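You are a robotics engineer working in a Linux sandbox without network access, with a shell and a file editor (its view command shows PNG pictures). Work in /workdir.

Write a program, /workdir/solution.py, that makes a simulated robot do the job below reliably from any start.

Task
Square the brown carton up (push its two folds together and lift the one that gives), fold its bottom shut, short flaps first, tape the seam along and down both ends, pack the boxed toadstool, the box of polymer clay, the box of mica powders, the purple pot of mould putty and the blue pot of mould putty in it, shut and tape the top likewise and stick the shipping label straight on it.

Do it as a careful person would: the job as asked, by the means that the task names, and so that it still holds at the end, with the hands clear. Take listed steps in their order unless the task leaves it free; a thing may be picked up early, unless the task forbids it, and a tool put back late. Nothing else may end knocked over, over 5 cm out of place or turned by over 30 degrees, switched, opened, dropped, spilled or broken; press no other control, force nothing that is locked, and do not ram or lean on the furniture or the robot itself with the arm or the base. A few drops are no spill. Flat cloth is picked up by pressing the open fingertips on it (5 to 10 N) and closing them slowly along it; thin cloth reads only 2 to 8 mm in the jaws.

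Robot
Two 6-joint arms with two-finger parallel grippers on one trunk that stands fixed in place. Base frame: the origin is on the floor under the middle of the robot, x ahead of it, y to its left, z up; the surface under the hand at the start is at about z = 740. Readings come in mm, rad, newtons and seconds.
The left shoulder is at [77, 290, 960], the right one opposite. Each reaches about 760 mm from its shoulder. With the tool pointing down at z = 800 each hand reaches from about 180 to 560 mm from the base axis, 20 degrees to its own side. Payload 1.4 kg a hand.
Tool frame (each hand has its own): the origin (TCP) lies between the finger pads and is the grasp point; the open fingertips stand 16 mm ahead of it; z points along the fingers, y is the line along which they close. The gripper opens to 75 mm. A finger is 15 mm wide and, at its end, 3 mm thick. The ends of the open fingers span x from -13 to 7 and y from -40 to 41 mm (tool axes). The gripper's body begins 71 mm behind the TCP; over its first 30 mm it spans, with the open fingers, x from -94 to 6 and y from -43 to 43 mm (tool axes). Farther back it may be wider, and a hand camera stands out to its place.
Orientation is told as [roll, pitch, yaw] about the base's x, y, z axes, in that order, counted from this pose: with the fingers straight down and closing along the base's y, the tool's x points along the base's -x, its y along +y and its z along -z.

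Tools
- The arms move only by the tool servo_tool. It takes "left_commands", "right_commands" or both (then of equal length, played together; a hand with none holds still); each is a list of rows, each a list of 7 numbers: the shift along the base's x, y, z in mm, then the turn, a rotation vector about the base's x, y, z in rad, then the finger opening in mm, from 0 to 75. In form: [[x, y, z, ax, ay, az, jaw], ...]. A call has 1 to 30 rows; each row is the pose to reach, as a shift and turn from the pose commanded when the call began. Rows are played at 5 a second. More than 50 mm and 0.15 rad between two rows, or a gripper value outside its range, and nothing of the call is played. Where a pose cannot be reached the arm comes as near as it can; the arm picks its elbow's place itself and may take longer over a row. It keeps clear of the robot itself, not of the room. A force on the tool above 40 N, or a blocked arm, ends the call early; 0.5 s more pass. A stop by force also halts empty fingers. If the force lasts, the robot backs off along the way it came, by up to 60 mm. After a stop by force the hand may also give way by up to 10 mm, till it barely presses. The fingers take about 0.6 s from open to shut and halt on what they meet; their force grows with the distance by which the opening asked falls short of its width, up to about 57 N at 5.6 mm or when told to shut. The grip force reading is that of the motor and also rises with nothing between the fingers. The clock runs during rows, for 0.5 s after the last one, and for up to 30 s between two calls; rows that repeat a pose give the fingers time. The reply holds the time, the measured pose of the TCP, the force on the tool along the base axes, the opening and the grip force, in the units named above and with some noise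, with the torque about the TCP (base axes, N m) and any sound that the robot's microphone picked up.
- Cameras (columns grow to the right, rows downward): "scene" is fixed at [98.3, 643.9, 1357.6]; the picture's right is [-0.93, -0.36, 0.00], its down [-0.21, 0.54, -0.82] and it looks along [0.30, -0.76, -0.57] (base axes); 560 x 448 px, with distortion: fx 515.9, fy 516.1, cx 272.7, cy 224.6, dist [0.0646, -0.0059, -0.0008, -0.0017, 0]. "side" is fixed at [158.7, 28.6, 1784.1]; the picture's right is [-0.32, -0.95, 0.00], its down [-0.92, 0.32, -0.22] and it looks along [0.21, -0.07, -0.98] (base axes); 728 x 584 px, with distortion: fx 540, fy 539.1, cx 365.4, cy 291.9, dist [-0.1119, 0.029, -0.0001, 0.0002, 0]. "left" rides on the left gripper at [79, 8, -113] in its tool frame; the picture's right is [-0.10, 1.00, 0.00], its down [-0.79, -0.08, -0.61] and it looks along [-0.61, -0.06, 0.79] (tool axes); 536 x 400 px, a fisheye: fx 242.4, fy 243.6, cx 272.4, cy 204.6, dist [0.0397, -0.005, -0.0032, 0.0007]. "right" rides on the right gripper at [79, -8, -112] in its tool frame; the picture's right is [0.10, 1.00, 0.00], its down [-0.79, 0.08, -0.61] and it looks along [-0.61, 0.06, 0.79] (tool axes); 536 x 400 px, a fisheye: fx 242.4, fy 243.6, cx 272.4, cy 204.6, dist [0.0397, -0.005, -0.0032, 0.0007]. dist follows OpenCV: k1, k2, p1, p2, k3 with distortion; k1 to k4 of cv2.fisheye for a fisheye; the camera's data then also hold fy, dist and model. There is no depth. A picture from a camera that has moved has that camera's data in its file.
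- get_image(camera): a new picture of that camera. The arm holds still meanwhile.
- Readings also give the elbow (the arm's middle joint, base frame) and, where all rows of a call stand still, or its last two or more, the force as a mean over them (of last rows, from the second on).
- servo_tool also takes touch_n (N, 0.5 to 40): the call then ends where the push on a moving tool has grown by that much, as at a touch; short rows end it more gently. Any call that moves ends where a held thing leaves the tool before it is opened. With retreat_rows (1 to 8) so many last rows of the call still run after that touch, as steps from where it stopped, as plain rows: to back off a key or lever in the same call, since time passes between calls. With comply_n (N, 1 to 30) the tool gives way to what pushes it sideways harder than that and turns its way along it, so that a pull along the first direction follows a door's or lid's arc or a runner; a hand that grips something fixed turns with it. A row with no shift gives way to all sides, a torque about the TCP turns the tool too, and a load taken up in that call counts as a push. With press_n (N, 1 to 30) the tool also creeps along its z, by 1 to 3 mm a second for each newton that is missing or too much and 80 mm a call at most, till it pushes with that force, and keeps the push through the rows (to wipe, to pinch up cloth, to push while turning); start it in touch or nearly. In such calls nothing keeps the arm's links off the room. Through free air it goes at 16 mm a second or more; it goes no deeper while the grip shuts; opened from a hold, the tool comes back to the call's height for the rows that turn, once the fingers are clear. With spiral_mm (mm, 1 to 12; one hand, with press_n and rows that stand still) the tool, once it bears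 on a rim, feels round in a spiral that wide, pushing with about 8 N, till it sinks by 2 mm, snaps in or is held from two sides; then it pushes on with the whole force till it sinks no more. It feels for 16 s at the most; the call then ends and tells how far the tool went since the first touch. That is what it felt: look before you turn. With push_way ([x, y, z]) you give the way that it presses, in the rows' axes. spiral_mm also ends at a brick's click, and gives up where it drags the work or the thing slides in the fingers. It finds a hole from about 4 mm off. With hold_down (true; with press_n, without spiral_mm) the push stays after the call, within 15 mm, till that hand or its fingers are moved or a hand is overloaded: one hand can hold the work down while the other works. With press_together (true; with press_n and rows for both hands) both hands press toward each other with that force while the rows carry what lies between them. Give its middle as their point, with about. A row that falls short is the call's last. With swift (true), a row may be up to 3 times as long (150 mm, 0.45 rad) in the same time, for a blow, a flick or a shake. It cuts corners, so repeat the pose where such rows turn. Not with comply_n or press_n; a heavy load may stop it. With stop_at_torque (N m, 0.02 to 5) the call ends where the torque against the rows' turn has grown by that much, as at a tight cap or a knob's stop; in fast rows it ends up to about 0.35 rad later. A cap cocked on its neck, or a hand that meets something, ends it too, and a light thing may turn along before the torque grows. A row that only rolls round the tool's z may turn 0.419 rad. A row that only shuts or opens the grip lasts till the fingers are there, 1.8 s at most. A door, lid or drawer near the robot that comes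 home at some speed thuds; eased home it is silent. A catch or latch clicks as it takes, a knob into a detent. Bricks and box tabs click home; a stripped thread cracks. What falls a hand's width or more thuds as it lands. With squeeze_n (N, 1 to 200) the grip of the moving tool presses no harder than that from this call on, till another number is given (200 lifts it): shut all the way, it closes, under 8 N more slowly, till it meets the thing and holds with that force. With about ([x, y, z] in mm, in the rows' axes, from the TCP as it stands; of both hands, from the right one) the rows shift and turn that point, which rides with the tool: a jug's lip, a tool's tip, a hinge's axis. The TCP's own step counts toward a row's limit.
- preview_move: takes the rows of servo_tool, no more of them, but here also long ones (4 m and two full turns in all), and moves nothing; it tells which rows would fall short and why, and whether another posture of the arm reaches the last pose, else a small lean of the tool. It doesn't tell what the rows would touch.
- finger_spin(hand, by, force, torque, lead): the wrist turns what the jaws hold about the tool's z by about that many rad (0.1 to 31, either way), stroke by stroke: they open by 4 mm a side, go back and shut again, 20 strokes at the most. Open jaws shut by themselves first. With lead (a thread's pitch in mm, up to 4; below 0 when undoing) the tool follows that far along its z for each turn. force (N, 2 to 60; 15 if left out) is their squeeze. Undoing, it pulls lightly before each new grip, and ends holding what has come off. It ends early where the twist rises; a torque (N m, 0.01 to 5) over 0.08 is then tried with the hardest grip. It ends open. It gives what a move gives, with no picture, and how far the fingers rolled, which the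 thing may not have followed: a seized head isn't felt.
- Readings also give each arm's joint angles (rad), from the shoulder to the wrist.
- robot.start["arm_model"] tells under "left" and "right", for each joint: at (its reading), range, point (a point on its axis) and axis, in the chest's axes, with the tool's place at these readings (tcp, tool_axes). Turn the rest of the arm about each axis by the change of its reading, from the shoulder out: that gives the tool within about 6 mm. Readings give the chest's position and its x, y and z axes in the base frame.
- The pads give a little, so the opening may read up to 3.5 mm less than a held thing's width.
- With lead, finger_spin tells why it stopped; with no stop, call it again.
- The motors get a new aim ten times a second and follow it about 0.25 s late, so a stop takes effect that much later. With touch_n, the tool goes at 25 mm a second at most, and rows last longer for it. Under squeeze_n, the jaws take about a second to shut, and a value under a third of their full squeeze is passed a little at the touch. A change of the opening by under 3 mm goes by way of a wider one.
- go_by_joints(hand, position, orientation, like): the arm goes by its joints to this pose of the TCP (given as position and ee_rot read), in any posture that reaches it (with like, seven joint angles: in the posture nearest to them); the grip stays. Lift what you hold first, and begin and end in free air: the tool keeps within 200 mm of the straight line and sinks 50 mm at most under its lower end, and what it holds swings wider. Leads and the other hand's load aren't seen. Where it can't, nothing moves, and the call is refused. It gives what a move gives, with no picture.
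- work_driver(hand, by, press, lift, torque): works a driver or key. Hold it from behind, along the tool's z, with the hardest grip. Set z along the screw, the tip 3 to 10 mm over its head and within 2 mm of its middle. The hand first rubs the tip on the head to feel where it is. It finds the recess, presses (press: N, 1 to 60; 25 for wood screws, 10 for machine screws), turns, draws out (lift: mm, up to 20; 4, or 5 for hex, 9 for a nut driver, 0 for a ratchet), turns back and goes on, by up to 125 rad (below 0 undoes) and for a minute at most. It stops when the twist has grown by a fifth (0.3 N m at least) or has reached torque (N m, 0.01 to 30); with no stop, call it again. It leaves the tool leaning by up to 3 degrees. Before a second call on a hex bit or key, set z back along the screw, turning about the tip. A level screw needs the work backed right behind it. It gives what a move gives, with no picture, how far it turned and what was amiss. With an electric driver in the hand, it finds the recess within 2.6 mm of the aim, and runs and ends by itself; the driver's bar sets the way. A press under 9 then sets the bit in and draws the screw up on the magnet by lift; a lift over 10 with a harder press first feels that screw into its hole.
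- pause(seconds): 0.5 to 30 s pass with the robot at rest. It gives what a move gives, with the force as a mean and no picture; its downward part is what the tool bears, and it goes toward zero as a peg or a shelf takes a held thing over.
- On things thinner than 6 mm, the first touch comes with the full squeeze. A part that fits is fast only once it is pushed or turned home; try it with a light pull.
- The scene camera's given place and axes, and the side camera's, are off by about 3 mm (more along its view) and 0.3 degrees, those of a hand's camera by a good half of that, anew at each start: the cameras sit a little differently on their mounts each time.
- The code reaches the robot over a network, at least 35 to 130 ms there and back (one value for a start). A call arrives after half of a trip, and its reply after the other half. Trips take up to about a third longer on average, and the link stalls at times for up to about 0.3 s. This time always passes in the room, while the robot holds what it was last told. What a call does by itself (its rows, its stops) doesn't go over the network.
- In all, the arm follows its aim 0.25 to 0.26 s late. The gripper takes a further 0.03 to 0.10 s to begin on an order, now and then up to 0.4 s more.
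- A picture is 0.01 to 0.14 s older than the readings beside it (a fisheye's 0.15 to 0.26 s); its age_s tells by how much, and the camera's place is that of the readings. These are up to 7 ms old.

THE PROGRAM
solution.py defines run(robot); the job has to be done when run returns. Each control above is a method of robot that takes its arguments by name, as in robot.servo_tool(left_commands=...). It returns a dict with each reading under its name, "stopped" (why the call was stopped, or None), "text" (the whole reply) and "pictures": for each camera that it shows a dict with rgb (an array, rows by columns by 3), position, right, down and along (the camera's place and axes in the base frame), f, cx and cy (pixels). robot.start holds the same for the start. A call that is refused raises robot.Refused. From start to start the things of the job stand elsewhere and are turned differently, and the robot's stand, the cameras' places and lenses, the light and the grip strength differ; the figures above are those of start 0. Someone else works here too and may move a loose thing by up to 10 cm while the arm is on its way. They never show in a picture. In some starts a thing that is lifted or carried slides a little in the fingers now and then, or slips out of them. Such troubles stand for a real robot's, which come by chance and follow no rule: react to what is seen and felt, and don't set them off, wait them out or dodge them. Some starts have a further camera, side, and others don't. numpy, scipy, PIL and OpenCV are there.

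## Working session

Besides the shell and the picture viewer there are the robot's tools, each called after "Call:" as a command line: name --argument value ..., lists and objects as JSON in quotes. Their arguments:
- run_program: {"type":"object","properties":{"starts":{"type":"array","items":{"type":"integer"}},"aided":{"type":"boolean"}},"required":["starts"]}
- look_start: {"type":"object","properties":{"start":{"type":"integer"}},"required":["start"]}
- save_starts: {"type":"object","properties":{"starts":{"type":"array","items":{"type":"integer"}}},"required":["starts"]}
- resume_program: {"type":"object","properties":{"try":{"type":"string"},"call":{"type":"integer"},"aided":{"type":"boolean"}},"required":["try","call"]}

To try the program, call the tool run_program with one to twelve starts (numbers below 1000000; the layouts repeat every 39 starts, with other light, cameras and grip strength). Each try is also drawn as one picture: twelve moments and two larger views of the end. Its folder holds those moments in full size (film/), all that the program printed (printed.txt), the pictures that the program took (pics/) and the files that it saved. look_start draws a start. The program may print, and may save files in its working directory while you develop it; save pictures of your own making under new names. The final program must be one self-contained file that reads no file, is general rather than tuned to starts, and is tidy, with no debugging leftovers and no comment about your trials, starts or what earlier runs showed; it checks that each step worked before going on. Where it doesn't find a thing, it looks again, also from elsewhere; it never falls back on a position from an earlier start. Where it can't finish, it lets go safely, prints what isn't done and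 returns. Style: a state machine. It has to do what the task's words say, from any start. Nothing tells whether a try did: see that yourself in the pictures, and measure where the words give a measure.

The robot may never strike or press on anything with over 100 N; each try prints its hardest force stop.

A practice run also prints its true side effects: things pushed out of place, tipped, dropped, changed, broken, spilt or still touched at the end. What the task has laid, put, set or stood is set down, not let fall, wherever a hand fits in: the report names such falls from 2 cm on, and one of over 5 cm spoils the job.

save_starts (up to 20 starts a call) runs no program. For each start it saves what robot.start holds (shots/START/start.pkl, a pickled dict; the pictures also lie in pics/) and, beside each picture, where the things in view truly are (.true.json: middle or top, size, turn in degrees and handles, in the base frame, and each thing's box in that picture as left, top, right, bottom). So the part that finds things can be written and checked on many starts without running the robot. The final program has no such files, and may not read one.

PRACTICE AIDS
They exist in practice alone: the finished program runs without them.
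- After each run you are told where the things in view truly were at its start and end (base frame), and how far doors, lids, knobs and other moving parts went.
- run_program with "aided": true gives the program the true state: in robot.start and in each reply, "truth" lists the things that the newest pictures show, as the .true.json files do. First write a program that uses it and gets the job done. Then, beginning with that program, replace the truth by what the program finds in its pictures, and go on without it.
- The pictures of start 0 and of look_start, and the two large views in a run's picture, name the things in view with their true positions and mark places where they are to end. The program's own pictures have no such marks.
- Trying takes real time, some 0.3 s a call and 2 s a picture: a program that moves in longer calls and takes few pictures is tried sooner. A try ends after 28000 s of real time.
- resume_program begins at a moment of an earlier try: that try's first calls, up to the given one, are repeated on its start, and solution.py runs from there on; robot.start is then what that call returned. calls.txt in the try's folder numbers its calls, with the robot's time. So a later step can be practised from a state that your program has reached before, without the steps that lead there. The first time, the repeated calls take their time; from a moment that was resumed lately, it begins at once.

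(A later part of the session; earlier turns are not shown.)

```bash
cd /workdir; cat src/50_job.py
```

```text
# ---------------------------------------------------------------- the job

# How a hand holds an item: its lean (degrees) about the line of closing, and how far along the item from its middle.
HOLDS = np.array([(lean, shift) for lean in range(-15, 51, 5) for shift in (0, 0.15, 0.3)])
Transfer = namedtuple("Transfer", "score arm take put")


def likeness(choices, R):
    """1 for the same orientation, 0 for a quarter turn away."""
    return (np.einsum("nij,ij->n", choices, R) - 1) / 2


def pushing(force):
    """A waypoint that only changes the push."""
    return None, None, None, force


def jaws(width):
    """Waypoints that give the fingers time to reach an opening."""
    return [(None, None, width)] * 5


class Job:
    """The state machine. Each state is a method that returns the next one."""

    def __init__(self, robot):
        self.rig = Rig(robot)
        self.left, self.right = self.rig.arms
        self.eyes = Eyes(self.rig)
        self.carton = self.gun = self.gun_home = self.grip = None
        self.items, self.packed, self.slots = [], [], None

    # ------------------------------------------------------------ planning

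    def room(self, but=None):
        """Everything that stands around, the carton excepted."""
        loose = self.items + ([self.gun] if self.gun and self.grip is None else [])
        return self.eyes.furniture + [block for thing in loose if thing is not but for block in thing.blocks()]

    def choose(self, arm, points, choices, jaw, avoid=(), touched=(), others=None, turns=np.eye(3), liking=0, but=None):
        """The tool orientation that leaves most room along a stroke."""
        score = arm.rate(np.reshape(points, (-1, 3)), turns @ choices[:, None], jaw, self.room(but) + list(avoid),
                         touched, others)
        best = (score + liking).argmax()
        rated(arm, score[best], choices[best])  # DEBUG
        if score[best] < -5:
            raise Trouble(f"the {arm.side} hand finds no posture for its work")
        return choices[best]

    def go(self, arm, p, R, jaw, speed=220):
        self.rig.go(arm, p, R, jaw, self.room() + (self.carton.blocks() if self.carton else []), speed)

    def stand_back(self, *arms):
        for arm in arms:
            arm.steer(TIP)
            place = vec(330, arm.sign * 330, 1010)
            if norm(arm.p - place) > 1:
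                self.go(arm, place, tool_axes(vec(0.6, -0.2 * arm.sign, -1), x=-X), 75)

    def site(self):
        """A free place for the standing carton that both arms reach, with its length toward the left shoulder."""
        x, y = np.mgrid[240:580:10, -340:40:10].reshape(2, -1)
        c = np.column_stack([x, y, np.full(x.shape, TABLE + 20)])
        to_left, to_right = ((arm.base - c) * vec(1, 1, 0) for arm in self.rig.arms)
        t = unit(to_left)
        a, b = np.mgrid[-1:1:7j, -1:1:7j].reshape(2, -1, 1, 1)
        outline = c + a * 110 * t + b * 92 * np.cross(t, Z)
        free = gaps(outline, 0, [block for block in self.room() if block.name != "table"]).min(0)
        inside = outline[..., 0].min(0) - self.eyes.front
        cost = (np.hypot(norm(to_left) - 545, 0.5 * (norm(to_right) - 420))
                + 3 * np.maximum(35 - free, 0) + 10 * np.maximum(15 - free, 0) + 10 * np.maximum(12 - inside, 0))
        best = cost.argmin()
        return dict(x=x[best], y=y[best], heading=bearing(t[best]))

    # ------------------------------------------------------------ the carton

    def square(self):
        """Pushes the two folds together, lifts the right one, and bends the walls past square so that they stay.

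        The carton only gives if each fold is pushed at the height of its crease. So one finger of each hand stands on
        the table, and the jaws are opened till the tip of the other one is at that height."""
        flat, left, right, move = self.carton, self.left, self.right, self.rig.move
        t = turn(Z, flat.heading) @ X
        n = np.cross(t, Z)
        c, shift = vec(flat.x, flat.y, TABLE), -45 * t

        def fold(angle):
            return c - (30 + 150 * cos(angle)) * t + (3.5 + 150 * sin(angle)) * Z

        stop = c + 187 * t + 3.5 * Z
        leans = np.mgrid[20:36:5, 0:41:5].reshape(2, -1).T
        for arm, height, stroke in ((left, 3.5, [stop + 6 * Z, stop + shift + 15 * Z]),
                                    (right, 9, [fold(2) + 6 * Z - 8 * t, fold(60), fold(90), fold(135) + shift])):
            ahead = -arm.sign * t
            choices = np.array([turn(t, -back) @ tool_axes(ahead * sin(out) - Z * cos(out), x=0.25 * ahead * (back > 0) - n)
                                for out, back in leans])
            R = self.choose(arm, stroke, choices, 0, liking=(leans[:, 0] - leans[:, 1]) / 100)
            jaw = max(0, height / abs(R[2, 1]) - 6)
            arm.steer(vec(5 if R[2, 0] < -0.02 else -3, -arm.sign * (jaw / 2 + 3), 16))
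            self.go(arm, stroke[0] + 50 * Z, R, jaw)
        move({left: [(stop + 8 * Z,)], right: [(fold(2) - 8 * t + 8 * Z,)]})
        move({left: [(stop - 2 * Z, None, None, -6 * Z), pushing(-6 * Z - 4 * t)],
              right: [(fold(2) - 8 * t, None, None, -3.5 * Z), (fold(2) + 7 * t, None, None, 8 * t - 3.5 * Z)]}, speed=15)
        snap(self, "push")  # DEBUG
        c = c + right.pose()[0] - fold(2)
        for steps in (((10, 8), (12, 22), (14, 22), (22, 13), (35, 7), (50, 5)), ((63, 4), (77, 3), (90, 3))):
            move({left: [pushing(-6 * Z - 0.85 * force * t) for _, force in steps],
                  right: [(fold(a), None, None, force * t - a / 30 * Z) for a, force in steps]}, speed=40)
            snap(self, "up")  # DEBUG
        move({left: [(stop + 15 * Z, None, None, -2 * t), (stop + shift + 15 * Z, None, None, -5 * t), pushing(NO_PUSH)],
              right: [(), (right.p + shift,)]}, speed=40)
        move({left: [(left.p + 20 * t + 50 * Z,), (left.p + 130 * t + 150 * Z,)]})
        move({right: [(fold(a) + shift, None, None, 2 * t - 3 * Z) for a in range(99, 136, 9)]}, speed=60)
        snap(self, "over")  # DEBUG
        move({right: [(fold(a) + shift, None, None, NO_PUSH) for a in range(120, 79, -10)]
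              + [(fold(80) + shift + 40 * Z - 20 * t,)]}, speed=80)
        self.carton = self.eyes.carton(replace(flat, x=c[0] + shift[0], y=c[1] + shift[1]).opened(80))
        return self.stand_up

    def lifts(self, poses):
        """How high the carton has to be raised in each pose to clear what stands around."""
        around = [block for block in self.room() if block.name != "table"]
        for pose in poses:
            corners = np.concatenate([wall.corners() for wall in pose.walls()])
            points = (corners[:, None] + corners) / 2
            yield next((h for h in range(14, 70, 8) if gaps(points + h * Z, 0, around).min() > 12), 70) * Z

    def stand_up(self):
        """Pinches the upper flap of the end that faces the robot and swings the carton onto its other end."""
        start, arm, move = self.carton, self.left, self.rig.move
        goal = replace(start, roll=start.roll + 90, **self.site())
        poses, bends = start.on_the_way(goal, 7), np.linspace(30, 10, 7)
        turns = np.array([pose.axes @ turn(X, bend) for pose, bend in zip(poses, bends)])
        turns = turns @ turns[0].T
        pinch = np.array([pose.on_flap(FAR, -bend, 60)[0] + 15 * pose.axes[:, 0] for pose, bend in zip(poses, bends)])
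        carried = pinch + list(self.lifts(poses))
        first, normal = start.on_flap(FAR, start.flaps[FAR] - 8, 60)[0] + 15 * start.axes[:, 0], start.on_flap(FAR, -30, 0)[1]
        choices = closing_along(normal, 3)
        self.stand_back(self.right)
        arm.steer(PAD)
        R = self.choose(arm, [first, *carried[2:5:2], pinch[-1]], choices[choices[:, :, 2] @ start.up < -0.35], 20,
                        turns=turns[::2])
        self.go(arm, first + 45 * start.up + 10 * Z, R, 60)
        move({arm: [(first,), (pinch[0], None, 20)] + jaws(0)}, speed=40)
        snap(self, "pinched")  # DEBUG
        move({arm: [(p, B @ R) for p, B in zip(carried, turns)]}, speed=70)
        snap(self, "carried")  # DEBUG
        move({arm: [(pinch[-1] - 4 * Z,), ()] + jaws(50)
              + [(pinch[-1] + 50 * Z,)]}, speed=40)
        self.carton = self.eyes.carton(goal)
        return self.fold_short_flaps

    def pinch_flap(self, arm, k):
        """Takes hold of a long flap's upper edge, leaning away from the other hand."""
        carton = self.carton
        p, normal = carton.on_flap(k, -13, 60)
        own_side, choices = arm.sign * carton.axes[:, 0], closing_along(normal, 3)
        p, choices = p + 60 * own_side, choices[choices[:, 2, 2] < -0.5]
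        arm.steer(PAD)
        R = self.choose(arm, [p, p + 45 * Z], choices, 20, [carton.flap(LEFT), carton.flap(RIGHT)],
                        liking=-choices[:, :, 2] @ own_side)
        self.go(arm, p + 45 * Z, R, 55)
        self.rig.move({arm: [(p,), ()] + jaws(0)}, speed=50)

    def bend_short_flap(self, arm, k):
        """Bends a short flap in so far that it stays nearly level, while the other hand holds the near flap."""
        carton, holder = self.carton, self.rig.other(arm)
        self.stand_back(arm)
        self.pinch_flap(holder, NEAR)

        def tip(angle):
            bent = carton.sheared(np.interp(angle, (0, 30), (carton.corner, 89)), NEAR).with_flap(k, angle)
            p, normal = bent.on_flap(k, angle, 60 - max(angle, 0) / 25, 6)
            aside = np.interp(angle, (40, 100), (55 if max(carton.flaps[:2]) < 50 else 20, 0))
            return p - aside * bent.across, -normal * np.interp(angle, (0, 20, 136), (0, 2, 5)), bent

        axes = []
        for angle in (136, 75, 30, 0):
            p, _, bent = tip(angle)
            axes.insert(0, self.choose(arm, p, ANY_WAY, 0, (), bent.boards(), holder.balls(),
                                       liking=2 * likeness(ANY_WAY, axes[0]) if axes else 0))
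        angles = np.linspace(min(carton.flaps[k], 40) - 22, 136, 14)
        axes = Slerp((angles[0], 55, 100, 136), Rotation.from_matrix(axes))(angles).as_matrix()
        path = [(tip(a)[0], R, None, tip(a)[1]) for a, R in zip(angles, axes)]
        self.go(arm, *path[0][:2], 0)
        self.rig.move({arm: path, holder: [pushing(push * vec(-0.7, -0.7, 0) - 2 * Z) for *_, push in path]}, speed=50)
        snap(self, "bent")  # DEBUG
        self.rig.move({arm: [(p, R, None, NO_PUSH) for p, R, *_ in path[:5:-1]], holder: [pushing(NO_PUSH)]}, speed=70)
        self.carton = tip(76)[2]
        self.stand_back(arm)
        self.rig.move({holder: jaws(50) + [(holder.p + 45 * Z,)]})
        self.carton = self.eyes.carton(self.carton)

    def fold_short_flaps(self):
        for arm, k in ((self.right, RIGHT), (self.left, LEFT)):
            if self.carton.flaps[k] < 66:
                self.bend_short_flap(arm, k)
                return self.fold_short_flaps
        return self.fold_long_flaps

    def fold_long_flaps(self):
        """Shuts the long flaps over the short ones; ends with the left hand holding both down."""
        carton, left, right, move = self.carton, self.left, self.right, self.rig.move
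        top, t, n = carton.frame()

        self.stand_back(left)
        right.steer(TIP)
        between = top - 32 * carton.across - 13 * Z
        R = self.choose(right, [between, between + 45 * Z], closing_along(carton.side(LEFT)[1], 3), 75,
                        [carton.flap(FAR, a) for a in (0, 20, 40)] + [carton.flap(NEAR)])
        self.go(right, between + 45 * Z, R, 75)
        move({right: [(between, None, None, -3 * Z)]}, speed=40)
        snap(self, "pressed")  # DEBUG

        angles = np.linspace(carton.flaps[FAR], 60, 5)
        left.steer(PAD)
        corner = np.array([carton.on_flap(FAR, a, 62)[0] + 93 * t for a in angles])
        turns = np.array([turn(-t, a) for a in angles])
        choices = closing_along(n, 5)
        R = self.choose(left, corner, choices, 6, [carton.flap(NEAR, a) for a in (0, 20, 40, 60)], carton.body(),
                        right.balls(), turns, -0.5 * choices[:, :, 2] @ t)
        self.go(left, corner[0] - 45 * turns[0] @ R[:, 2], turns[0] @ R, 45)
        move({left: [(corner[0],), ()] + jaws(0)}, speed=50)
        move({left: [(corner[i], turns[i] @ R, None, -(i + 1) * Z) for i in range(1, 5)]}, speed=50)
        move({right: [(between + 45 * Z - 10 * n, None, None, NO_PUSH)]})
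        snap(self, "far")  # DEBUG

        self.carton = replace(carton, flaps=(88, 88, 60, carton.flaps[NEAR]))
        hinge = carton.on_flap(FAR, 0, 0)[0]
        left.steer(PAD + left.R.T @ (hinge - left.p))
        plough = ((-112, 58, 0, 0), (-95, 58, 3, 1), (-80, 56, 6, 2), (-60, 53, 6, 3), (-35, 48, 5, 4), (-22, 30, 4, 6),
                  (-20, 15, 2, 8), (-20, 3, 0, 10))
        way = [(top + out * n + up * Z, None, None, ahead * n - down * Z) for out, up, ahead, down in plough]
        choices = np.array([tool_axes(-Z + lean * n, x=-n) for lean in (0.2, 0.3, 0.4, 0.5)])
        self.go(right, way[0][0], self.choose(right, [w[0] for w in way], choices, 0, liking=-choices[:, :, 2] @ n), 0)
        move({right: way[1:], left: [pushing(-4 * Z - ahead * n) for _, _, ahead, _ in plough[1:]]}, speed=50)
        snap(self, "near")  # DEBUG
        left.steer(PAD)
        eased = carton.on_flap(FAR, 35, 62)[0] + 93 * t
        move({right: [pushing(-13 * Z)], left: [(eased, turn(-t, 35) @ R, None, NO_PUSH), *jaws(20), (eased + 40 * t,)]},
             speed=50)

        self.carton = replace(carton, flaps=(90, 90, 34, 90))
        left.steer(TIP)
        angles = (25, 45, 60, 75, 90)
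        way = [carton.on_flap(FAR, a, 66 - a / 8, 5) for a in angles]
        points = np.array([p for p, _ in way]) - 24 * n + 65 * t
        choices = closing_along(n)
        R = self.choose(left, points, choices, 45, (), carton.body(), right.balls(), liking=-choices[:, 2, 2])
        self.go(left, points[0] + 25 * Z, R, 45)
        move({left: [(p, None, None, -normal * (a - 25) / 10) for p, (_, normal), a in zip(points, way, angles)]}, speed=50)
        move({left: [pushing(-9.5 * Z)], right: [pushing(NO_PUSH), (right.p + 40 * Z - 50 * n - 40 * t,)]})
        self.carton = self.eyes.carton(replace(carton, flaps=(90, 90, 90, 90)))
        return self.tape

    # ------------------------------------------------------------ the tape gun

    def take_gun(self, grip):
        """Grips the handle; grip gives the tool's axes in the gun's frame."""
        arm, gun = self.right, self.gun
        arm.steer(TIP)
        self.go(arm, gun.at(Gun.GRIP) + 70 * Z, gun.axes @ grip, 65)
        self.rig.move({arm: [(gun.at(Gun.GRIP),), ()] + jaws(0)}, speed=60)
        self.grip = grip
        balls = np.column_stack([TIP + (Gun.BALLS[:, :3] - Gun.GRIP) @ grip, Gun.BALLS[:, 3]])
        arm.load = Load(0.45, TIP + (Gun.WEIGHT - Gun.GRIP) @ grip, balls)
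        self.rig.move({arm: [(arm.p + 25 * Z,)]}, speed=50)

    def lay_gun(self, gun):
        arm = self.right
        arm.steer(TIP)
        if arm.p[2] > TABLE + 60:
            self.go(arm, gun.at(Gun.GRIP) + 70 * Z, gun.axes @ self.grip, 0, speed=150)
        self.rig.move({arm: [(gun.at(Gun.GRIP) + 25 * Z, gun.axes @ self.grip), (gun.at(Gun.GRIP),)]}, speed=60)
        arm.load, self.grip, self.gun = Load(), None, gun
        self.rig.move({arm: [(), ()] + jaws(65) + [(arm.p + 80 * Z,)]})
        self.gun = self.eyes.gun(gun)

    def ready_gun(self):
        """Turns the gun on the table till the wrist can take it the way that taping needs."""
        arm, gun = self.right, self.gun
        places = [replace(gun, y=gun.y - 30, heading=gun.heading + a) for a in range(0, 100, 5)]
        place = next(p for p in places if arm.slack(arm.angles(p.at(Gun.GRIP), p.axes @ TAPING_GRIP)) > 0.1)
        self.take_gun(PLAIN_GRIP)
        self.lay_gun(place)
        return self.square

    def tape(self):
        """Rolls one strip up one end, along the seam and down the other end, while the left hand steadies the carton."""
        carton, left, right, move = self.carton, self.left, self.right, self.rig.move
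        top, t, n = carton.frame()
        self.take_gun(TAPING_GRIP)
        move({right: [(right.p + 70 * Z,)]})
        right.steer(TIP + (Gun.ROLLER - Gun.GRIP) @ self.grip)

        def roller(along, up, tilt, ahead=0.0, down=0.0):
            nose = -t * cos(tilt) - Z * sin(tilt)
            axes = np.column_stack([nose, np.cross(nose, n), -n])
            return top + along * t + up * Z, axes @ self.grip, None, ahead * t - down * Z

        middle, choices = top + 10 * t + 5 * Z, closing_along(n, 3)
        R = self.choose(left, middle, choices, 45, (), carton.body(), liking=-choices[:, 2, 2])
        move({left: [(middle, R)]}, speed=40)
        self.go(right, *roller(-150, -42, 85)[:2], 0, speed=150)
        self.grip, point = self.eyes.gun_in_hand(self.grip)
        right.steer(point)
        move({right: [roller(-140, -42, 85)]})
        snap(self, "gun", save=True)  # DEBUG
        move({right: [roller(-121, -42, 85), roller(-120, -42, 85, 5), (), roller(-120, 0, 85, 5), roller(-118, 10, 85, 2, 0),
                      roller(-108, 17, 85), roller(-102, 13, 85, 0, 6), roller(-60, 13, 85, 0, 6)],
              left: [(), pushing(-9.5 * Z - 2 * t), (), (), pushing(-9.5 * Z)]}, speed=30)
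        snap(self, "begun")  # DEBUG
        stroke = [roller(102, 13, 38, 1, 7), roller(110, 13, 38, 1, 3), roller(120, 8, 38, 1, 1), roller(123, -8, 38, 0, 0.5),
                  roller(120, -10, 38, -5), roller(120, -48, 38, -5, 1)]
        move({left: [pushing(NO_PUSH), (left.p + 30 * Z + 20 * t,)]})
        passing = [right.balls(right.angles(*roller(s, 13, 85 - (s + 60) * 47 / 162)[:2])) for s in range(-60, 125, 20)]
        beside = top + 50 * t + 58 * n + 5 * Z
        R = self.choose(left, beside, ANY_WAY, 0, (), carton.body(), all_of(passing),
                        liking=-0.5 * ANY_WAY[:, 2, 2])
        self.go(left, beside + 25 * Z, R, 0)
        move({left: [(beside,), pushing(-9.5 * Z)]}, speed=50)
        snap(self, "beside")  # DEBUG
        move({right: stroke[:1]}, speed=40)
        snap(self, "along")  # DEBUG
        move({right: stroke[1:], left: [(), pushing(-9.5 * Z + 2 * t)]}, speed=30)
        snap(self, "down")  # DEBUG
        move({right: [roller(124, -48, 38), roller(175, -25, 38)], left: [pushing(-9.5 * Z)]}, speed=60)
        move({left: [pushing(NO_PUSH), (left.p + 40 * Z + 30 * n,)], right: [(), roller(175, 50, 38)]})
        self.lay_gun(self.gun)
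        self.stand_back(left, right)
        self.carton = self.eyes.carton(replace(carton, sealed=True))
        return self.turn_over if carton.roll == BOTTOM_UP else self.label

    def turn_over(self):
        """Takes the carton between two fingertips, below its middle, and rolls it over till it hangs bottom down."""
        start, move = self.carton, self.rig.move
        goal = replace(start, roll=UPRIGHT, flaps=(0, 0, 0, 0), **self.site())
        _, t, n = start.frame()
        foot = start.middle - 127 * Z

        def both(p, along=t, force=4.5):
            return {arm: [(p + arm.sign * 112 * along, None, None, -arm.sign * force * along)] for arm in self.rig.arms}

        for arm in self.rig.arms:
            out = arm.sign * t
            arm.steer(TIP)
            beyond = Block("carton", foot + 20 * n, (217, 300, 560), turn(Z, start.heading))
            R = self.choose(arm, [foot + 112 * out + p for p in (85 * Z, 150 * Z + 53 * n)], ANY_WAY, 0, (), [beyond],
                            liking=-0.6 * ANY_WAY[:, 2, 2])
            self.go(arm, foot + 135 * out + 85 * Z, R, 0)
        move(both(foot + 85 * Z, force=0), speed=30)
        move(both(foot + 85 * Z), speed=30)
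        for a in (10, 20, 30):
            move(both(foot + 77 * n + turn(t, a) @ (85 * Z - 77 * n)), speed=50)
        snap(self, "rolled")  # DEBUG
        move(both(foot + 53 * n + 150 * Z), speed=30)
        snap(self, "lifted")  # DEBUG
        move(both(goal.middle + 85 * Z, goal.axes[:, 0]), speed=50)
        snap(self, "back")  # DEBUG
        move(both(goal.middle + 40 * Z, goal.axes[:, 0]), speed=30)
        move({arm: [pushing(NO_PUSH), (arm.p + 30 * arm.sign * goal.axes[:, 0],)] for arm in self.rig.arms}, speed=40)
        self.carton = self.eyes.carton(goal)
        return self.flare_flaps

    # ------------------------------------------------------------ packing

    def flare_flaps(self):
        """Pulls opposite flaps apart, which makes room for a hand between them."""
        for pair in ((FAR, NEAR), (LEFT, RIGHT)):
            carton, paths, others = self.carton, {}, None
            self.stand_back(self.left)
            for arm, k in zip((self.right, self.left), pair[::-1]):
                arm.steer(TIP)
                aside = 35 * arm.sign * carton.axes[:, 0] * (k in (FAR, NEAR))
                (first, _), (touch, _), (last, out) = (carton.on_flap(k, a, 56, -7) for a in (carton.flaps[k] + 18, carton.flaps[k], -30))
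                stroke = np.array([first + 35 * Z, first, last]) + aside
                R = self.choose(arm, stroke, ANY_WAY, 0, (), carton.with_flap(k, -45).boards(), others, liking=-ANY_WAY[:, 2, 2])
                others = all_of(arm.balls(arm.angles(p, R), 0) for p in stroke)
                self.go(arm, stroke[0], R, 0)
                paths[arm] = [(stroke[1],), (touch + aside,), (stroke[2], None, None, 4 * out), (), (),
                              (stroke[1], None, None, NO_PUSH), (stroke[0],)]
            self.rig.move(paths, speed=40)
            self.carton = carton.with_flap(pair[0], -14).with_flap(pair[1], -14)
        self.stand_back(self.left, self.right)
        self.carton = self.eyes.carton(self.carton)
        return self.pack

    def plan_slots(self):
        """Places along and across the carton, in the order of packing."""
        clay, toadstool, mica = sorted((item for item in self.items if not item.round), key=lambda item: item.size[0])
        pots = sorted((item for item in self.items if item.round), key=lambda item: norm(item.top - self.right.base))
        return {clay.name: (-66, 33), toadstool.name: (-61, -32), mica.name: (45, -26),
                pots[0].name: (70, 34), pots[1].name: (5, 35)}

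    def grips(self, arm, item, taking, but=None):
        """For each of HOLDS on an item, the best pose of a hand and its rating."""
        inside = item.level > TABLE
        blocks = self.carton.boards() + ([b for thing in self.packed for b in thing.blocks()] if inside else self.room(but))
        offs = (0,) if item.round else (-14, -7, 0, 7, 14) if taking else (-4, 0, 4)
        yaws = [a + b for a in (0, 180) for b in ((0,) if not item.round else range(-20, 21, 5) if inside else range(0, 180, 15))]
        yaw, off, side = np.radians([(item.heading + a, b, c) for a in yaws for b in offs for c in (-15, -8, 0, 8, 15)]).T
        axes = about(2, yaw + off) @ about(0, side) @ about(1, -np.radians(HOLDS[:, :1])) @ DOWN
        points = item.top - 10 * Z + HOLDS[:, 1:, None] * (0 if item.round else item.size[0]) * about(2, yaw)[:, :, 0]
        strokes = points.reshape(-1, 1, 3) + np.outer((0, 35, 70, 110) if inside else (0, 55), Z)
        score = arm.rate(strokes, axes.reshape(-1, 1, 3, 3), item.size[1] + (7 if inside else 20), blocks).reshape(len(HOLDS), -1)
        score = np.minimum(score + 0.2 * inside, 0.9) - (0.3 if inside else 1) * abs(side) - abs(off)
        best = np.arange(len(HOLDS)), score.argmax(1)
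        return score[best], list(zip(points[best], axes[best]))

    def transfer_plan(self, arm, takes, puts):
        """The best pair of grips to take an item and to set it down; it may be tilted a little in between."""
        tilt, shift = np.moveaxis(abs(HOLDS[:, None] - HOLDS), -1, 0)
        score = (np.minimum.outer(takes[0], puts[0]) + 0.2 * np.add.outer(takes[0], puts[0])) / 1.4 - (tilt / 22) ** 2 - 50 * shift
        i, j = np.unravel_index(score.argmax(), score.shape)
        return Transfer(score[i, j], arm, takes[1][i], puts[1][j])

    def free_spots(self, item, arm):
        """Free places on the table for an item, the handiest for an arm first."""
        x, y = np.mgrid[200:640:15, -380:380:15].reshape(2, -1)
        spots = np.column_stack([x, y, np.full(x.shape, TABLE + 20)])
        free = gaps(spots, 0, [b for b in self.room(item) + self.carton.blocks() if b.name != "table"])
        fit = (free > item.size[0] / 2 + 30) & (self.eyes.on_table(spots) > 45)
        spots, cost = spots[fit], (abs(norm((spots - arm.base)[:, :2]) - 400) - 2 * np.minimum(free, 110))[fit]
        cost += 3 * np.maximum(norm((spots - self.rig.other(arm).base)[:, :2]) - 580, 0)
        for _ in range(8):
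            if len(spots):
                spot = spots[cost.argmin()]
                spots, cost = (part[norm(spots - spot) > 50] for part in (spots, cost))
                for a in (0,) if item.round else (0, -45, 45, 90):
                    yield replace(item, x=spot[0], y=spot[1], heading=bearing(spot - arm.base) + a)

    def way_in(self, item, slot):
        """Where to put an item next and how: into its slot, or else where a hand can take it anew for that."""
        arms = self.rig.arms
        takes, puts = ({arm: self.grips(arm, thing, thing is item, item) for arm in arms} for thing in (item, slot))
        best = max((self.transfer_plan(arm, takes[arm], puts[arm]) for arm in arms), key=lambda plan: plan.score)
        packer, goal, worth = max(arms, key=lambda arm: puts[arm][0].max()), slot, best.score + 0.25
        for spot in self.free_spots(item, packer):
            if worth > min(0.55, puts[packer][0].max()):
                break
            second = self.transfer_plan(packer, self.grips(packer, spot, True, item), puts[packer])
            for arm in arms:
                if min(second.score, takes[arm][0].max()) > worth:
                    first = self.transfer_plan(arm, takes[arm], self.grips(arm, spot, False, item))
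                    if min(first.score, second.score) > worth:
                        best, goal, worth = first, spot, min(first.score, second.score)
        if worth < -0.5:
            raise Trouble(f"no grip takes the {item.name} into the carton")
        return best, goal

    def pack(self):
        if not self.items:
            return self.fold_short_flaps
        carton, move = self.carton, self.rig.move
        self.slots = self.slots or self.plan_slots()
        item = next(item for name in self.slots for item in self.items if item.name == name)
        (along, across), (top, t, n) = self.slots[item.name], carton.frame()
        x, y, _ = top + along * t + across * n
        plan, goal = self.way_in(item, replace(item, x=x, y=y, heading=carton.heading, level=TABLE + 8))
        arm, (take, take_axes), (put, put_axes) = plan.arm, plan.take, plan.put
        print(item.name, arm.side, "%.2f" % plan.score, goal.top, take_axes[:, 2], put_axes[:, 2])  # DEBUG
        self.stand_back(self.rig.other(arm))
        arm.steer(PAD)
        self.go(arm, take + 55 * Z, take_axes, min(75, item.size[1] + 24))
        move({arm: [(take,), ()] + jaws(0)}, speed=50)
        arm.load = Load(0.1, PAD, [(*PAD + take_axes.T @ (item.top - 15 * Z - take), item.size[0] / 2)])
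        self.items.remove(item)
        move({arm: [(take + 55 * Z,)]}, speed=70)
        above = [arm.eased(put + height * Z, put_axes) for height in ((195, 110, 50) if goal.level > TABLE else (55,))]
        self.go(arm, *above[0], 0, speed=150)
        move({arm: above}, speed=70)
        move({arm: [(put,), ()]}, speed=35)
        snap(self, "put", (arm.side,))  # DEBUG
        arm.load = Load()
        move({arm: jaws(item.size[1] + 9) + [(put + 30 * Z,)]}, speed=35)
        move({arm: above[::-1]})
        (self.packed if goal.level > TABLE else self.items).append(self.eyes.item(goal))
        self.carton = self.eyes.carton(carton)
        return self.pack

    def label(self):
        return None


PLAIN_GRIP = turn(Y, -10) @ DOWN
TAPING_GRIP = turn(Y, -15) @ turn(Z, 180) @ DOWN
```

```bash
cd /workdir; for f in dev/debug.py dev/true_eyes.py dev/dry.py dev/off.py dev/cal2.py dev/collect.py dev/x_label2.py dev/sub.py lib0.py dev/ld.py /tmp/t8.py; do echo "#### $f"; cat $f; done
```

```text
#### dev/debug.py
import pickle, time, sys, base64, zlib
np.set_printoptions(precision=1,suppress=True,linewidth=200)
CAL1={'left':vec(4,-20,10,-35,0,10)/1000,'right':vec(-18,-8,0,-17,-30,-29)/1000}
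TRUTH={}; HEARD=[]; JOB=[None]; COUNT=[0]; DRY=False; CAMS=('scene',)
def note(rig,reply,rows):
    if max(r[2] for r in rows)>.9: HEARD.append('strain %.2f'%max(r[2] for r in rows)); DRY and print(HEARD.pop(),sys._getframe(3).f_code.co_name,sys._getframe(3).f_lineno)
    HEARD.extend(l[7:] if l.startswith('heard') else l[:90] for l in reply['text'].split('\n') if l.startswith(('heard','right hand','left hand','stopped')))
def rated(arm,score,R):
    if DRY: print('  rated',sys._getframe(2).f_code.co_name,arm.side,'%.2f'%score,R[:,2],R[:,0])
    elif score<.3: print('  tight',sys._getframe(2).f_code.co_name,sys._getframe(2).f_lineno,arm.side,'%.2f'%score)
def upd(r):
    seen={}
    for t in r.get('truth',[]):
        n=t['name'].replace('brown carton ','')
        if n in seen and 'pot' in n: n+='2'
        seen[n]=t
    for n in ('right wall','back wall'):
        if n in seen and 'left wall' not in seen: seen['left wall']={'now':seen[n]['now'] if n[0]=='r' else 180-seen[n]['now']}
    TRUTH.update(seen); return seen
def true_gun(T):
    g=T['red tape gun']; p=vec(*g['centre'])+turn(Z,g['yaw'])@vec(37,9,0); return Gun(p[0],p[1],g['yaw'])
def true_carton(T,guess):
    if DRY: return guess
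    c=T['brown carton']; k=replace(guess,x=0,y=0,heading=(c['yaw']+180)%360,corner=T['left wall']['now'])
    m=vec(*c['centre'])+76.5*k.across*(-1 if k.roll>=180 else 1)
    end=' top flap' if k.roll>=180 else ' bottom flap'; names=('left','right')+(('front','back') if k.roll>=180 else ('back','front'))
    return replace(k,x=m[0],y=m[1],flaps=tuple(T.get(n+end,{'now':0})['now'] for n in names))
def snap(job,tag,cams=None,save=False):
    if DRY: return {}
    seen={}
    for c in cams or CAMS:
        r=job.rig.robot.get_image(camera=c); seen.update(upd(r))
        cv2.imwrite(f's{COUNT[0]:02d}_{tag}_{c}.png',r['pictures'][c]['rgb'][...,::-1])
    c=seen.get('brown carton')
    print(COUNT[0],tag,' '.join('%s=%.0f'%(''.join(w[0] for w in n.split()[:2]),t['now']) for n,t in sorted(seen.items()) if abs(t.get('now',0))>2.5 and n not in('back wall','right wall')), ('(%d,%d,%d|%d,%d)'%(*c['centre'],c['yaw']+180,c['tilt'])) if c else '', *['%s(%d,%d,%d)w%.0f'%(a.side[0],*np.round(a.pose()[0]-a.p),a.width) for a in job.rig.arms],'+'.join(HEARD).replace(', ',''))
    COUNT[0]+=1; HEARD.clear()
    return seen
class Counted:
    def __init__(s,robot,n,first):
        s._r=robot; s.n=n; s.start={**first,**robot.start}; s.Refused=robot.Refused
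    def __getattr__(s,k):
        f=getattr(s._r,k)
        def g(*a,**kw): s.n+=1; return f(*a,**kw)
        return g
def pack_state(o):
    import io
    class P(pickle.Pickler):
        def persistent_id(s,x):
            if isinstance(x,Counted): return 'robot'
            if isinstance(x,type) and x.__module__==Job.__module__: return x.__name__
    b=io.BytesIO(); P(b).dump(o); return zlib.compress(b.getvalue())
def unpack_state(data,robot):
    import io
    class U(pickle.Unpickler):
        def persistent_load(s,k): return robot if k=='robot' else globals()[k]
    return U(io.BytesIO(zlib.decompress(data))).load()
def checkpoint(job,name):
    if DRY: return
    n=job.rig.robot.n; open(f'ck_{n}.pkl','wb').write(pack_state((job,name,n,TRUTH,COUNT[0]))); print('CK',n,name)
def begin(robot):
    robot=Counted(robot,0,{})
    if 'STATE' in globals():
        job,name,robot.n,T,COUNT[0]=unpack_state(base64.b64decode(STATE),robot); TRUTH.update(T)
    else:
        upd(robot.start); job=Job(robot); setup(job); name='ready_gun'
    JOB[0]=job; job.__dict__.setdefault("slots",None)
    return job,name
def run(robot):
    job,name=begin(robot); state=getattr(job,globals().get('FIRST') or name)
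    while state and state.__name__!=globals().get('LAST'):
        try: state=state()
        except Trouble as e:
            import traceback; print('TROUBLE',e,[(f.name,f.lineno) for f in traceback.extract_tb(e.__traceback__)[1:]]); return
        checkpoint(job,state.__name__ if state else None)
def limits(arm,p,R,jaw,blocks,rise=(0,)):
    out=[]
    for h in rise:
        c,r=arm.balls(arm.angles(p+h*Z,R),jaw); w=arm.room_wanted(); hb=arm.hand_balls(jaw)
        for j,b in enumerate(blocks):
            g=b.distance(c)-r; i=(g/w).argmin(); out.append((round(g[i]/w[i],2),round(g[i],1),h,b.name,j,hb[i].round().tolist() if i<len(hb) else i-len(hb)))
    print('   limits',*[str(o).replace('np.float64','') for o in sorted(out,key=lambda o:o[0])[:3]])
#### dev/true_eyes.py
class Eyes:
    def __init__(s,rig):
        s.rig=rig; s.front=320
        s.furniture=[Block('table',(820,0,640),(1000,2000,200)),Block('bar',(0,0,840),(240,900,120)),Block('post',(0,0,1200),(70,70,700)),Block('printer',(710,-285,778),(150,120,76)),Block('board',(810,100,860),(6,420,280),turn(Y,25))]
    def carton(s,guess):
        T=snap(JOB[0],'carton',('side','scene','left','right')); k=true_carton(TRUTH,guess)
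        if not DRY and (abs(k.corner-guess.corner)>20 or abs(TRUTH['brown carton']['tilt']-min(guess.roll,360-guess.roll))>10 or np.abs(np.subtract(k.flaps,guess.flaps)).max()>25): raise Trouble('unexpected')
        return k
    def on_table(s,p): return np.minimum(p[...,0]-s.front,395-p[...,1])
    def item(s,guess):
        if DRY: return guess
        r=JOB[0].rig.robot.get_image(camera='side')
        c=[t for t in r['truth'] if t['name'][:8]==guess.name[:8] and 'size' in t and norm(vec(*t['centre'])-guess.top)<50]
        print('  item',[(vec(*t['centre'])-guess.top+guess.size[2]/2*Z,round((t['yaw']-guess.heading+90)%180-90),t.get('tilt')) for t in c])
        return replace(guess,x=c[0]['centre'][0],y=c[0]['centre'][1],heading=c[0]['yaw']) if c else guess
    def gun(s,guess):
        snap(JOB[0],'gun',('right',)); return true_gun(TRUTH)
    def gun_in_hand(s,grip):
        g=turn(Y,3).T@grip
        return g,TIP+(Gun.ROLLER-Gun.GRIP)@g
def setup(job):
    T=TRUTH; c=T['brown carton']; t=turn(Z,c['yaw']+180)@X; m=vec(*c['centre'])-75*t
    job.carton=Flat(m[0],m[1],c['yaw']+180); job.gun=job.gun_home=true_gun(T)
    job.items=[Item(n,tuple(v['size']),*v['centre'][:2],v['yaw']) for n,v in T.items() if n.startswith(('box','pot'))]
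    for a in job.rig.arms: a.offset=CAL1[a.side]; a.rest_where_it_is()
#### dev/dry.py
import sys,pickle,os,numpy as np,time
sys.path.insert(0,'/workdir'); import solution as S
class Fake:
    class Refused(Exception): pass
    def __init__(s,n):
        s.start=pickle.load(open(f'/workdir/shots/{n}/start.pkl','rb'))
        from lib0 import truth
        s.start['truth']=truth(n) if not hasattr(S,'STATE') else []; s.r=dict(s.start); s.r['text']='time'
        s.ch={k:S.Chain(s.start,k) for k in ('left','right')}
        s.q={k:np.array(s.start[k+'_joint angles'])[S.Chain.JOINTS] for k in s.ch}; s.cmd={k:s.ch[k].forward(s.q[k])[:2] for k in s.ch}
        if hasattr(S,'STATE'):
            import base64
            for d in S.unpack_state(base64.b64decode(S.STATE),None)[0].rig.arms: s.cmd[d.side]=d.sent; s.r[d.side+"_joint angles"]=np.insert(d.q,2,0)
    def servo_tool(s,**k):
        for a in s.ch:
            if a+'_commands' in k:
                p,R=s.cmd[a]
                for row in k[a+'_commands']:
                    s.cmd[a]=(p+row[:3],S.rot(row[3:6])@R); s.q[a]=s.ch[a].inverse(*s.cmd[a])
                s.r[a+'_joint angles']=np.insert(s.q[a],2,0); s.r[a+'_grip_width']=row[6]; s.r[a+'_position']=s.cmd[a][0]
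                s.r[a+'_ee_rot']=S.Rotation.from_matrix(s.cmd[a][1]@S.DOWN).as_euler('xyz'); n=len(k[a+'_commands'])
        s.r['time']+=n/5+.5
        return dict(s.r)
    def pause(s,seconds): s.r['time']+=seconds; return dict(s.r)
    def get_image(s,camera): return dict(s.r)
    def preview_move(s,**k): return dict(s.r)
    def go_by_joints(s,**k): return dict(s.r)
f=Fake(int(sys.argv[1]) if len(sys.argv)>1 else 1); os.makedirs('/tmp/dry',exist_ok=True); os.chdir('/tmp/dry')
S.DRY=True; S.Eyes.gun=lambda s,g:g
t=time.time(); S.run(f); print('time',f.r['time'],'cpu',time.time()-t)
#### dev/off.py
import sys,pickle,time,os; sys.path.insert(0,'/workdir'); os.environ['OMP_NUM_THREADS']=os.environ['OPENBLAS_NUM_THREADS']='1'
import glob
for f in sorted(glob.glob('/workdir/src/[1-4]*.py')): exec(compile(open(f).read(),f,'exec'))
np.set_printoptions(precision=1,suppress=True,linewidth=220)
from lib0 import truth
def layout(s):
    TT=truth(s); T={t['name'].replace('brown carton ',''):t for t in TT}; out={}
    out['items']=[(t['name'],*t['centre'][:2],t['yaw']) for t in TT if t['name'].startswith(('box','pot'))]
    ref={'brown carton':(75,0),'back bottom flap':(-75,89),'front bottom flap':(75,89),'front top flap':(75,-89),'left wall':(105,0),'inside':(75,45)}
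    k=next(k for k in ref if k in T)
    if 'yaw' in T[k]: h=T[k]['yaw']+180
    else: a=T[k]['axis']; h=math.degrees(math.atan2(a[1],a[0]))%180
    m=vec(*T[k].get('centre',T[k].get('top')))-turn(Z,h)@vec(*ref[k],0)
    out['flat']=Flat(m[0],m[1],h)
    if 'red tape gun' in T: g=T['red tape gun']; p=vec(*g['centre'])+turn(Z,g['yaw'])@vec(37,9,0); out['gun']=Gun(p[0],p[1],g['yaw'])
    l=T['shipping label']; out['printer']=Printer(*l['centre'][:2],l['yaw']+90)
    return out
def overlay(view,things,scale=1.5,scenery=(),reach=0):
    im=cv2.resize(np.uint8(np.clip(view.rgb-8,0,255))[...,::-1],None,fx=scale,fy=scale,interpolation=cv2.INTER_CUBIC)
    e=edges_of(things); P=e[0]; solids=[s for t in (*things,*scenery) for s in t.looks()]
    vis=view.cast(unit(P-view.p),solids)[1]>norm(P-view.p)-1
    for u in view.pixels(P[vis]):
        if u[0]>0: cv2.circle(im,tuple(np.int32(((u+.5)*scale-.5)*8)),7,(0,0,255),-1,cv2.LINE_AA,3)
    if reach:
        for u in view.match(*e,solids,reach).pixels: cv2.circle(im,tuple(np.int32(((u+.5)*scale-.5)*8)),7,(0,255,0),-1,cv2.LINE_AA,3)
    return im
def sheet(ims,cols,f='/tmp/m.png'):
    h,w=max(i.shape[0] for i in ims),max(i.shape[1] for i in ims); out=np.zeros((h*-(-len(ims)//cols),w*cols,3),np.uint8)
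    for k,i in enumerate(ims): out[k//cols*h:k//cols*h+i.shape[0],k%cols*w:k%cols*w+i.shape[1]]=i
    cv2.imwrite(f,out)
def diff(a,b,m=180): return '(%d,%d,%d)'%tuple(np.round((a.x-b.x,a.y-b.y,(a.heading-b.heading+m/2)%m-m/2)))
def load_log(s,run='057'):
    class Rb: pass
    D=pickle.load(open(f'/workdir/runs/{run}_start{s}/log.pkl','rb')); r=Rb(); r.start=D['start']; rig=Rig(r); eyes=Eyes(rig); V=[]; L=layout(s)
    for e in D['log']:
        for a in rig.arms: a.__dict__.update(e['arms'][a.side])
        c=eyes.cameras[e['cam']]
        v=View(c,e['pic']['rgb'],c.arm and c.arm.true_angles(),all_of(a.balls(a.true_angles()) for a in rig.arms)); v.tag=e['tag']; V.append(v)
        if c.arm: v.raw=c.arm.q,c.arm.way,sum(c.arm.torques(c.arm.q,NO_PUSH))
        for g in e['truth']:
            if g['name']=='red tape gun': p=vec(*g['centre'])+turn(Z,g['yaw'])@vec(37,9,0); L['gun']=Gun(p[0],p[1],g['yaw'])
            if g['name']=='leaflet' and g['centre'][1]>-400: L['leaf']=Leaflet(*g['centre'][:2],g['yaw']+90)
    return rig,eyes,V,L
def fd(a,b,m=180): return '(%.1f,%.1f,%.1f)'%(a.x-b.x,a.y-b.y,(a.heading-b.heading+m/2)%m-m/2)
#### dev/cal2.py
exec(open('/tmp/t8.py').read().split('for s in map')[0])
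def prepare(s):
    rig,eyes,V,L=load_log(s); vs=V[:4]
    table=search(Table(250,280),vs,200,(0,))
    flat=search(Flat(420,-150,90),vs,280,range(-30,31,4),lambda p:table.margin(p)>60)
    (table,flat),sup=fit([table,flat],V,reaches=(30,20,12,6,3,2),calibrate=True)
    H=[eyes.cameras[n] for n in ('left','right')]
    for c in H: c.place=place.__get__(c); c.error=np.r_[c.error,np.zeros(25)]; c.spread=np.r_[c.spread,np.full(25,1e-7)]; c.jitter=np.r_[c.jitter,np.full(25,1e-7)]; c.spread[12:15]=10; c.spread[15:17]=.015
    for v in V:
        if v.camera.arm: v.q=v.raw; v.slip=np.r_[v.slip,np.zeros(25)]
    V=[v for v in V if v.camera.arm]
    fit([L['flat']],V,reaches=(15,10,4),calibrate=True,x=.3,y=.3,heading=.3)
    (table,),_=fit([table],V,reaches=(15,10,4))
    items=[]
    for g in GOODS:
        it=search(replace(g,x=480,y=120),V,280,(0,) if g.round else range(0,180,10),lambda p:table.margin(p)>10)
        t=min(L['items'],key=lambda t:np.hypot(t[1]-it.x,t[2]-it.y)); items.append(replace(it,x=t[1],y=t[2],heading=t[3]))
        if np.hypot(t[1]-it.x,t[2]-it.y)>6: print('MISS',it,t)
    return V,H,L,table,items
#### dev/collect.py
import pickle
def run(robot):
    rig=Rig(robot); eyes=Eyes(rig); log=[]
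    st={k:v for k,v in robot.start.items()}
    def shot(tag,names):
        rig.wait(.5)
        for n in names:
            r=robot.get_image(camera=n)
            log.append(dict(tag=tag,cam=n,pic=r['pictures'][n],truth=r['truth'],arms={a.side:dict(q=a.q,way=a.way,width=a.width) for a in rig.arms}))
    room=TRUNK+[Block(0,(600,0,760),(1000,2000,160))]
    for arm in rig.arms: rig.go(arm,vec(330,arm.sign*330,1010),tool_axes(vec(0.6,-0.2*arm.sign,-1),x=-X),75,room)
    shot('back',list(eyes.cameras))
    vs=eyes.look()
    table=search(Table(250,280),vs,200,(0,)); flat=search(Flat(420,-150,90),vs,280,range(-30,31,4),lambda p:table.margin(p)>60)
    room+=[Block(0,table.at(vec(440,-260,132)),(2,520,320),turn(Y,27))]
    for arm in rig.arms:
        home=arm.p,arm.R
        pts,cams=eyes.vantages(arm,flat.at(arm.sign*110*X),240,400)
        sc=arm.rate(pts[:,None],ANY_WAY[:,None],75,room,(),rig.other(arm).balls())
        ok=(sc>.8)&(unit(cams-flat.at(arm.sign*110*X))[:,2]>.6)
        Q=arm.angles(pts[ok],ANY_WAY[ok]); chosen=[arm.aim]
        for i in range(10): chosen.append(Q[norm((Q[:,None]-chosen)/Q.std(0)).min(1).argmax()])
        print(ok.sum(),Q.min(0).round(1),Q.max(0).round(1))
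        todo=list(enumerate(chosen[1:]))
        while todo:
            k,q=todo.pop(int(np.argmin([norm(q-arm.aim) for _,q in todo])))
            rig.go(arm,*arm.pose(q),75,room,300); shot('cal%d'%k,[arm.side])
        rig.go(arm,*home,75,room,300)
    pickle.dump(dict(start=st,log=log),open('log.pkl','wb'))
def note(rig,reply,rows): [print(l[:100]) for l in reply['text'].split('\n') if l.startswith(('heard','right hand','left hand','stopped'))]
#### dev/x_label2.py
def lab(self,tag,cams=('right','scene')):
    s=snap(self,tag,cams); print('    ',*[v for k,v in s.get('shipping label',{}).items() if k not in('box','name','size')],self.right.pose()[0])
def trial(self):
    arm,left,move=self.right,self.left,self.rig.move
    top,t,n=self.carton.frame(); top=top+2*Z
    grip=(turn(Y,28)).T@arm.R
    G=[(s,b) for s in (1,-1) for b in range(20,61,5)]
    ch=np.array([turn(Z,bearing(s*t))@turn(Y,b)@grip for s,b in G])
    pts=np.array([top-42*s*t+5*Z for s,b in G])
    sc=arm.rate(np.stack([pts+80*Z,pts],1),ch[:,None],10,self.room(),self.carton.body())
    print([(g,round(x,2)) for g,x in zip(G,sc.tolist())])
    i=(np.minimum(sc,.5)-np.array(G)[:,1]/100).argmax(); R,end=ch[i],pts[i]; u=G[i][0]*t
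    move({arm:[(arm.p+40*Z,)]})
    self.go(arm,end+120*Z+30*u,R,0)
    lab(self,'above')
    move({arm:[(end+60*Z+22*u,),(end+40*Z+10*u,)]},speed=30); lab(self,'touch')
    move({arm:[(end+20*Z+3*u,),(end,)]},speed=30); lab(self,'down')
    left.steer(TIP); p=top+25*u
    RL=self.choose(left,[p,p+30*Z],ANY_WAY,0,(),self.carton.body(),arm.balls(),liking=-.5*ANY_WAY[:,2,2])
    self.go(left,p+30*Z,RL,0)
    move({left:[(p+2*Z,),pushing(-6*Z)]},speed=40); lab(self,'press')
    move({arm:jaws(8)+[(end-30*u+8*Z,)]},speed=20); lab(self,'out')
    move({arm:[(end-60*u+40*Z,)]},speed=40); lab(self,'away')
    move({left:[pushing(NO_PUSH),(p+40*Z,)]},speed=40); lab(self,'free',('right','scene','left'))
Job.trial=trial
#### dev/sub.py
def sub(f,a,b,n=1):
    import glob
    f=glob.glob('/workdir/src/%s*.py'%f)[0] if f.isdigit() else '/workdir/'+f
    s=open(f).read(); assert s.count(a)>=1,('missing',a); assert n==0 or s.count(a)==n,('count',s.count(a),a); open(f,'w').write(s.replace(a,b))
def method(f,name,text):
    import glob,re
    f=glob.glob('/workdir/src/%s*.py'%f)[0]; s=open(f).read()
    m=list(re.finditer(r'^( *)def %s\(.*?(?=^\1(?:def |@|# ---|class )|^\S|\Z)'%name,s,re.S|re.M)); assert len(m)==1,(name,len(m)); m=m[0]
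    old=m.group(0); open(f,'w').write(s[:m.start()]+(text.strip('\n')+old[len(old.rstrip('\n')):] if text else '')+s[m.end():])
#### lib0.py
import json,glob,pickle,numpy as np
def truth(s):
    out={}
    for f in sorted(glob.glob(f'shots/{s}/pics/*.true.json')):
        for t in json.load(open(f))['things']:
            k=(t['name'],tuple(t.get('centre',t.get('top'))))
            out[k]={a:b for a,b in t.items() if a!='box'}
    return [out[k] for k in sorted(out)]
#### dev/ld.py
import sys,base64; sys.path.insert(0,'/workdir')
import solution as S
from solution import *
def load(f):
    job,name,n,T,c=S.unpack_state(open(f,'rb').read(),None); S.TRUTH.update(T); S.DRY=True; return job
#### /tmp/t8.py
src=open('/workdir/dev/off.py').read().replace("open(f).read(),f","open(f).read().replace('    return changed(values), np','    global COST; COST=(np.minimum((np.concatenate(misses)-A@step)**2,2).mean()**.5,(prior*values**2)[cuts[1]:cuts[1+len(cameras)]].sum(),(prior*values**2)[cuts[1+len(cameras)]:].sum())\\n    return changed(values), np'),f")
exec(src)
import copy
def place(self,q,e):
    p,R=self.mount; p,R=p+R@e[:3],R@rot(e[3:6])
    if not self.arm: return p,R
    q0,way,tau=q; a=self.arm; ch=a.chain
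    ch.UPPER=264+e[17]; ch.FORE=vec(245+e[18],0,60)
    qq=q0+e[6:12]+(a.FLEX+e[19:25])*tau-(a.PLAY+e[25:31])*way+e[31:37]*(q0-vec(.5,.3,1.8,.7,1.57,0))
    t,A=ch.forward(qq)[:2]; B=rot((e[15],e[16],0))
    return a.base+e[12:15]+B@(t+A@p-a.base),B@A@R
for s in map(int,sys.argv[1:]):
    rig,eyes,V,L=load_log(s); vs=V[:4]
    table=search(Table(250,280),vs,200,(0,))
    flat=search(Flat(420,-150,90),vs,280,range(-30,31,4),lambda p:table.margin(p)>60)
    (table,flat),sup=fit([table,flat],V,reaches=(30,20,12,6,3,2),calibrate=True)
    print(s,'plain',fd(flat,L['flat']),'%.3f %d %d'%COST)
    H=[eyes.cameras[n] for n in ('left','right')]
    for c in H: c.place=place.__get__(c); c.error=np.r_[c.error,np.zeros(25)]; c.spread=np.r_[c.spread,np.full(25,1e-7)]; c.jitter=np.r_[c.jitter,np.full(25,1e-7)]
    for v in V:
        if v.camera.arm: v.q=v.raw; v.slip=np.r_[v.slip,np.zeros(25)]
    for name,sl,sp,k in (('shift',slice(12,15),8,1),('tilt',slice(15,17),.015,1e3),('links',slice(17,19),2,1),('flex',slice(19,25),vec(0.001,1,1,4,4,4)/1e3,1e3),('play',slice(25,31),.002,1e3),('gain',slice(31,37),.01,1e3)):
        for c in H: c.spread[sl]=sp
        (table,flat),sup=fit([table,flat],V,reaches=(4,3,2),calibrate=True)
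        print('  ',name,fd(flat,L['flat']),'%.3f %d %d'%COST,*[c.error[sl]*k for c in H])
    for c in H: print('    ',c.error[:3],c.error[3:6]*1e3,c.error[6:12]*1e3,c.error[12:15],c.error[15:17]*1e3)
```

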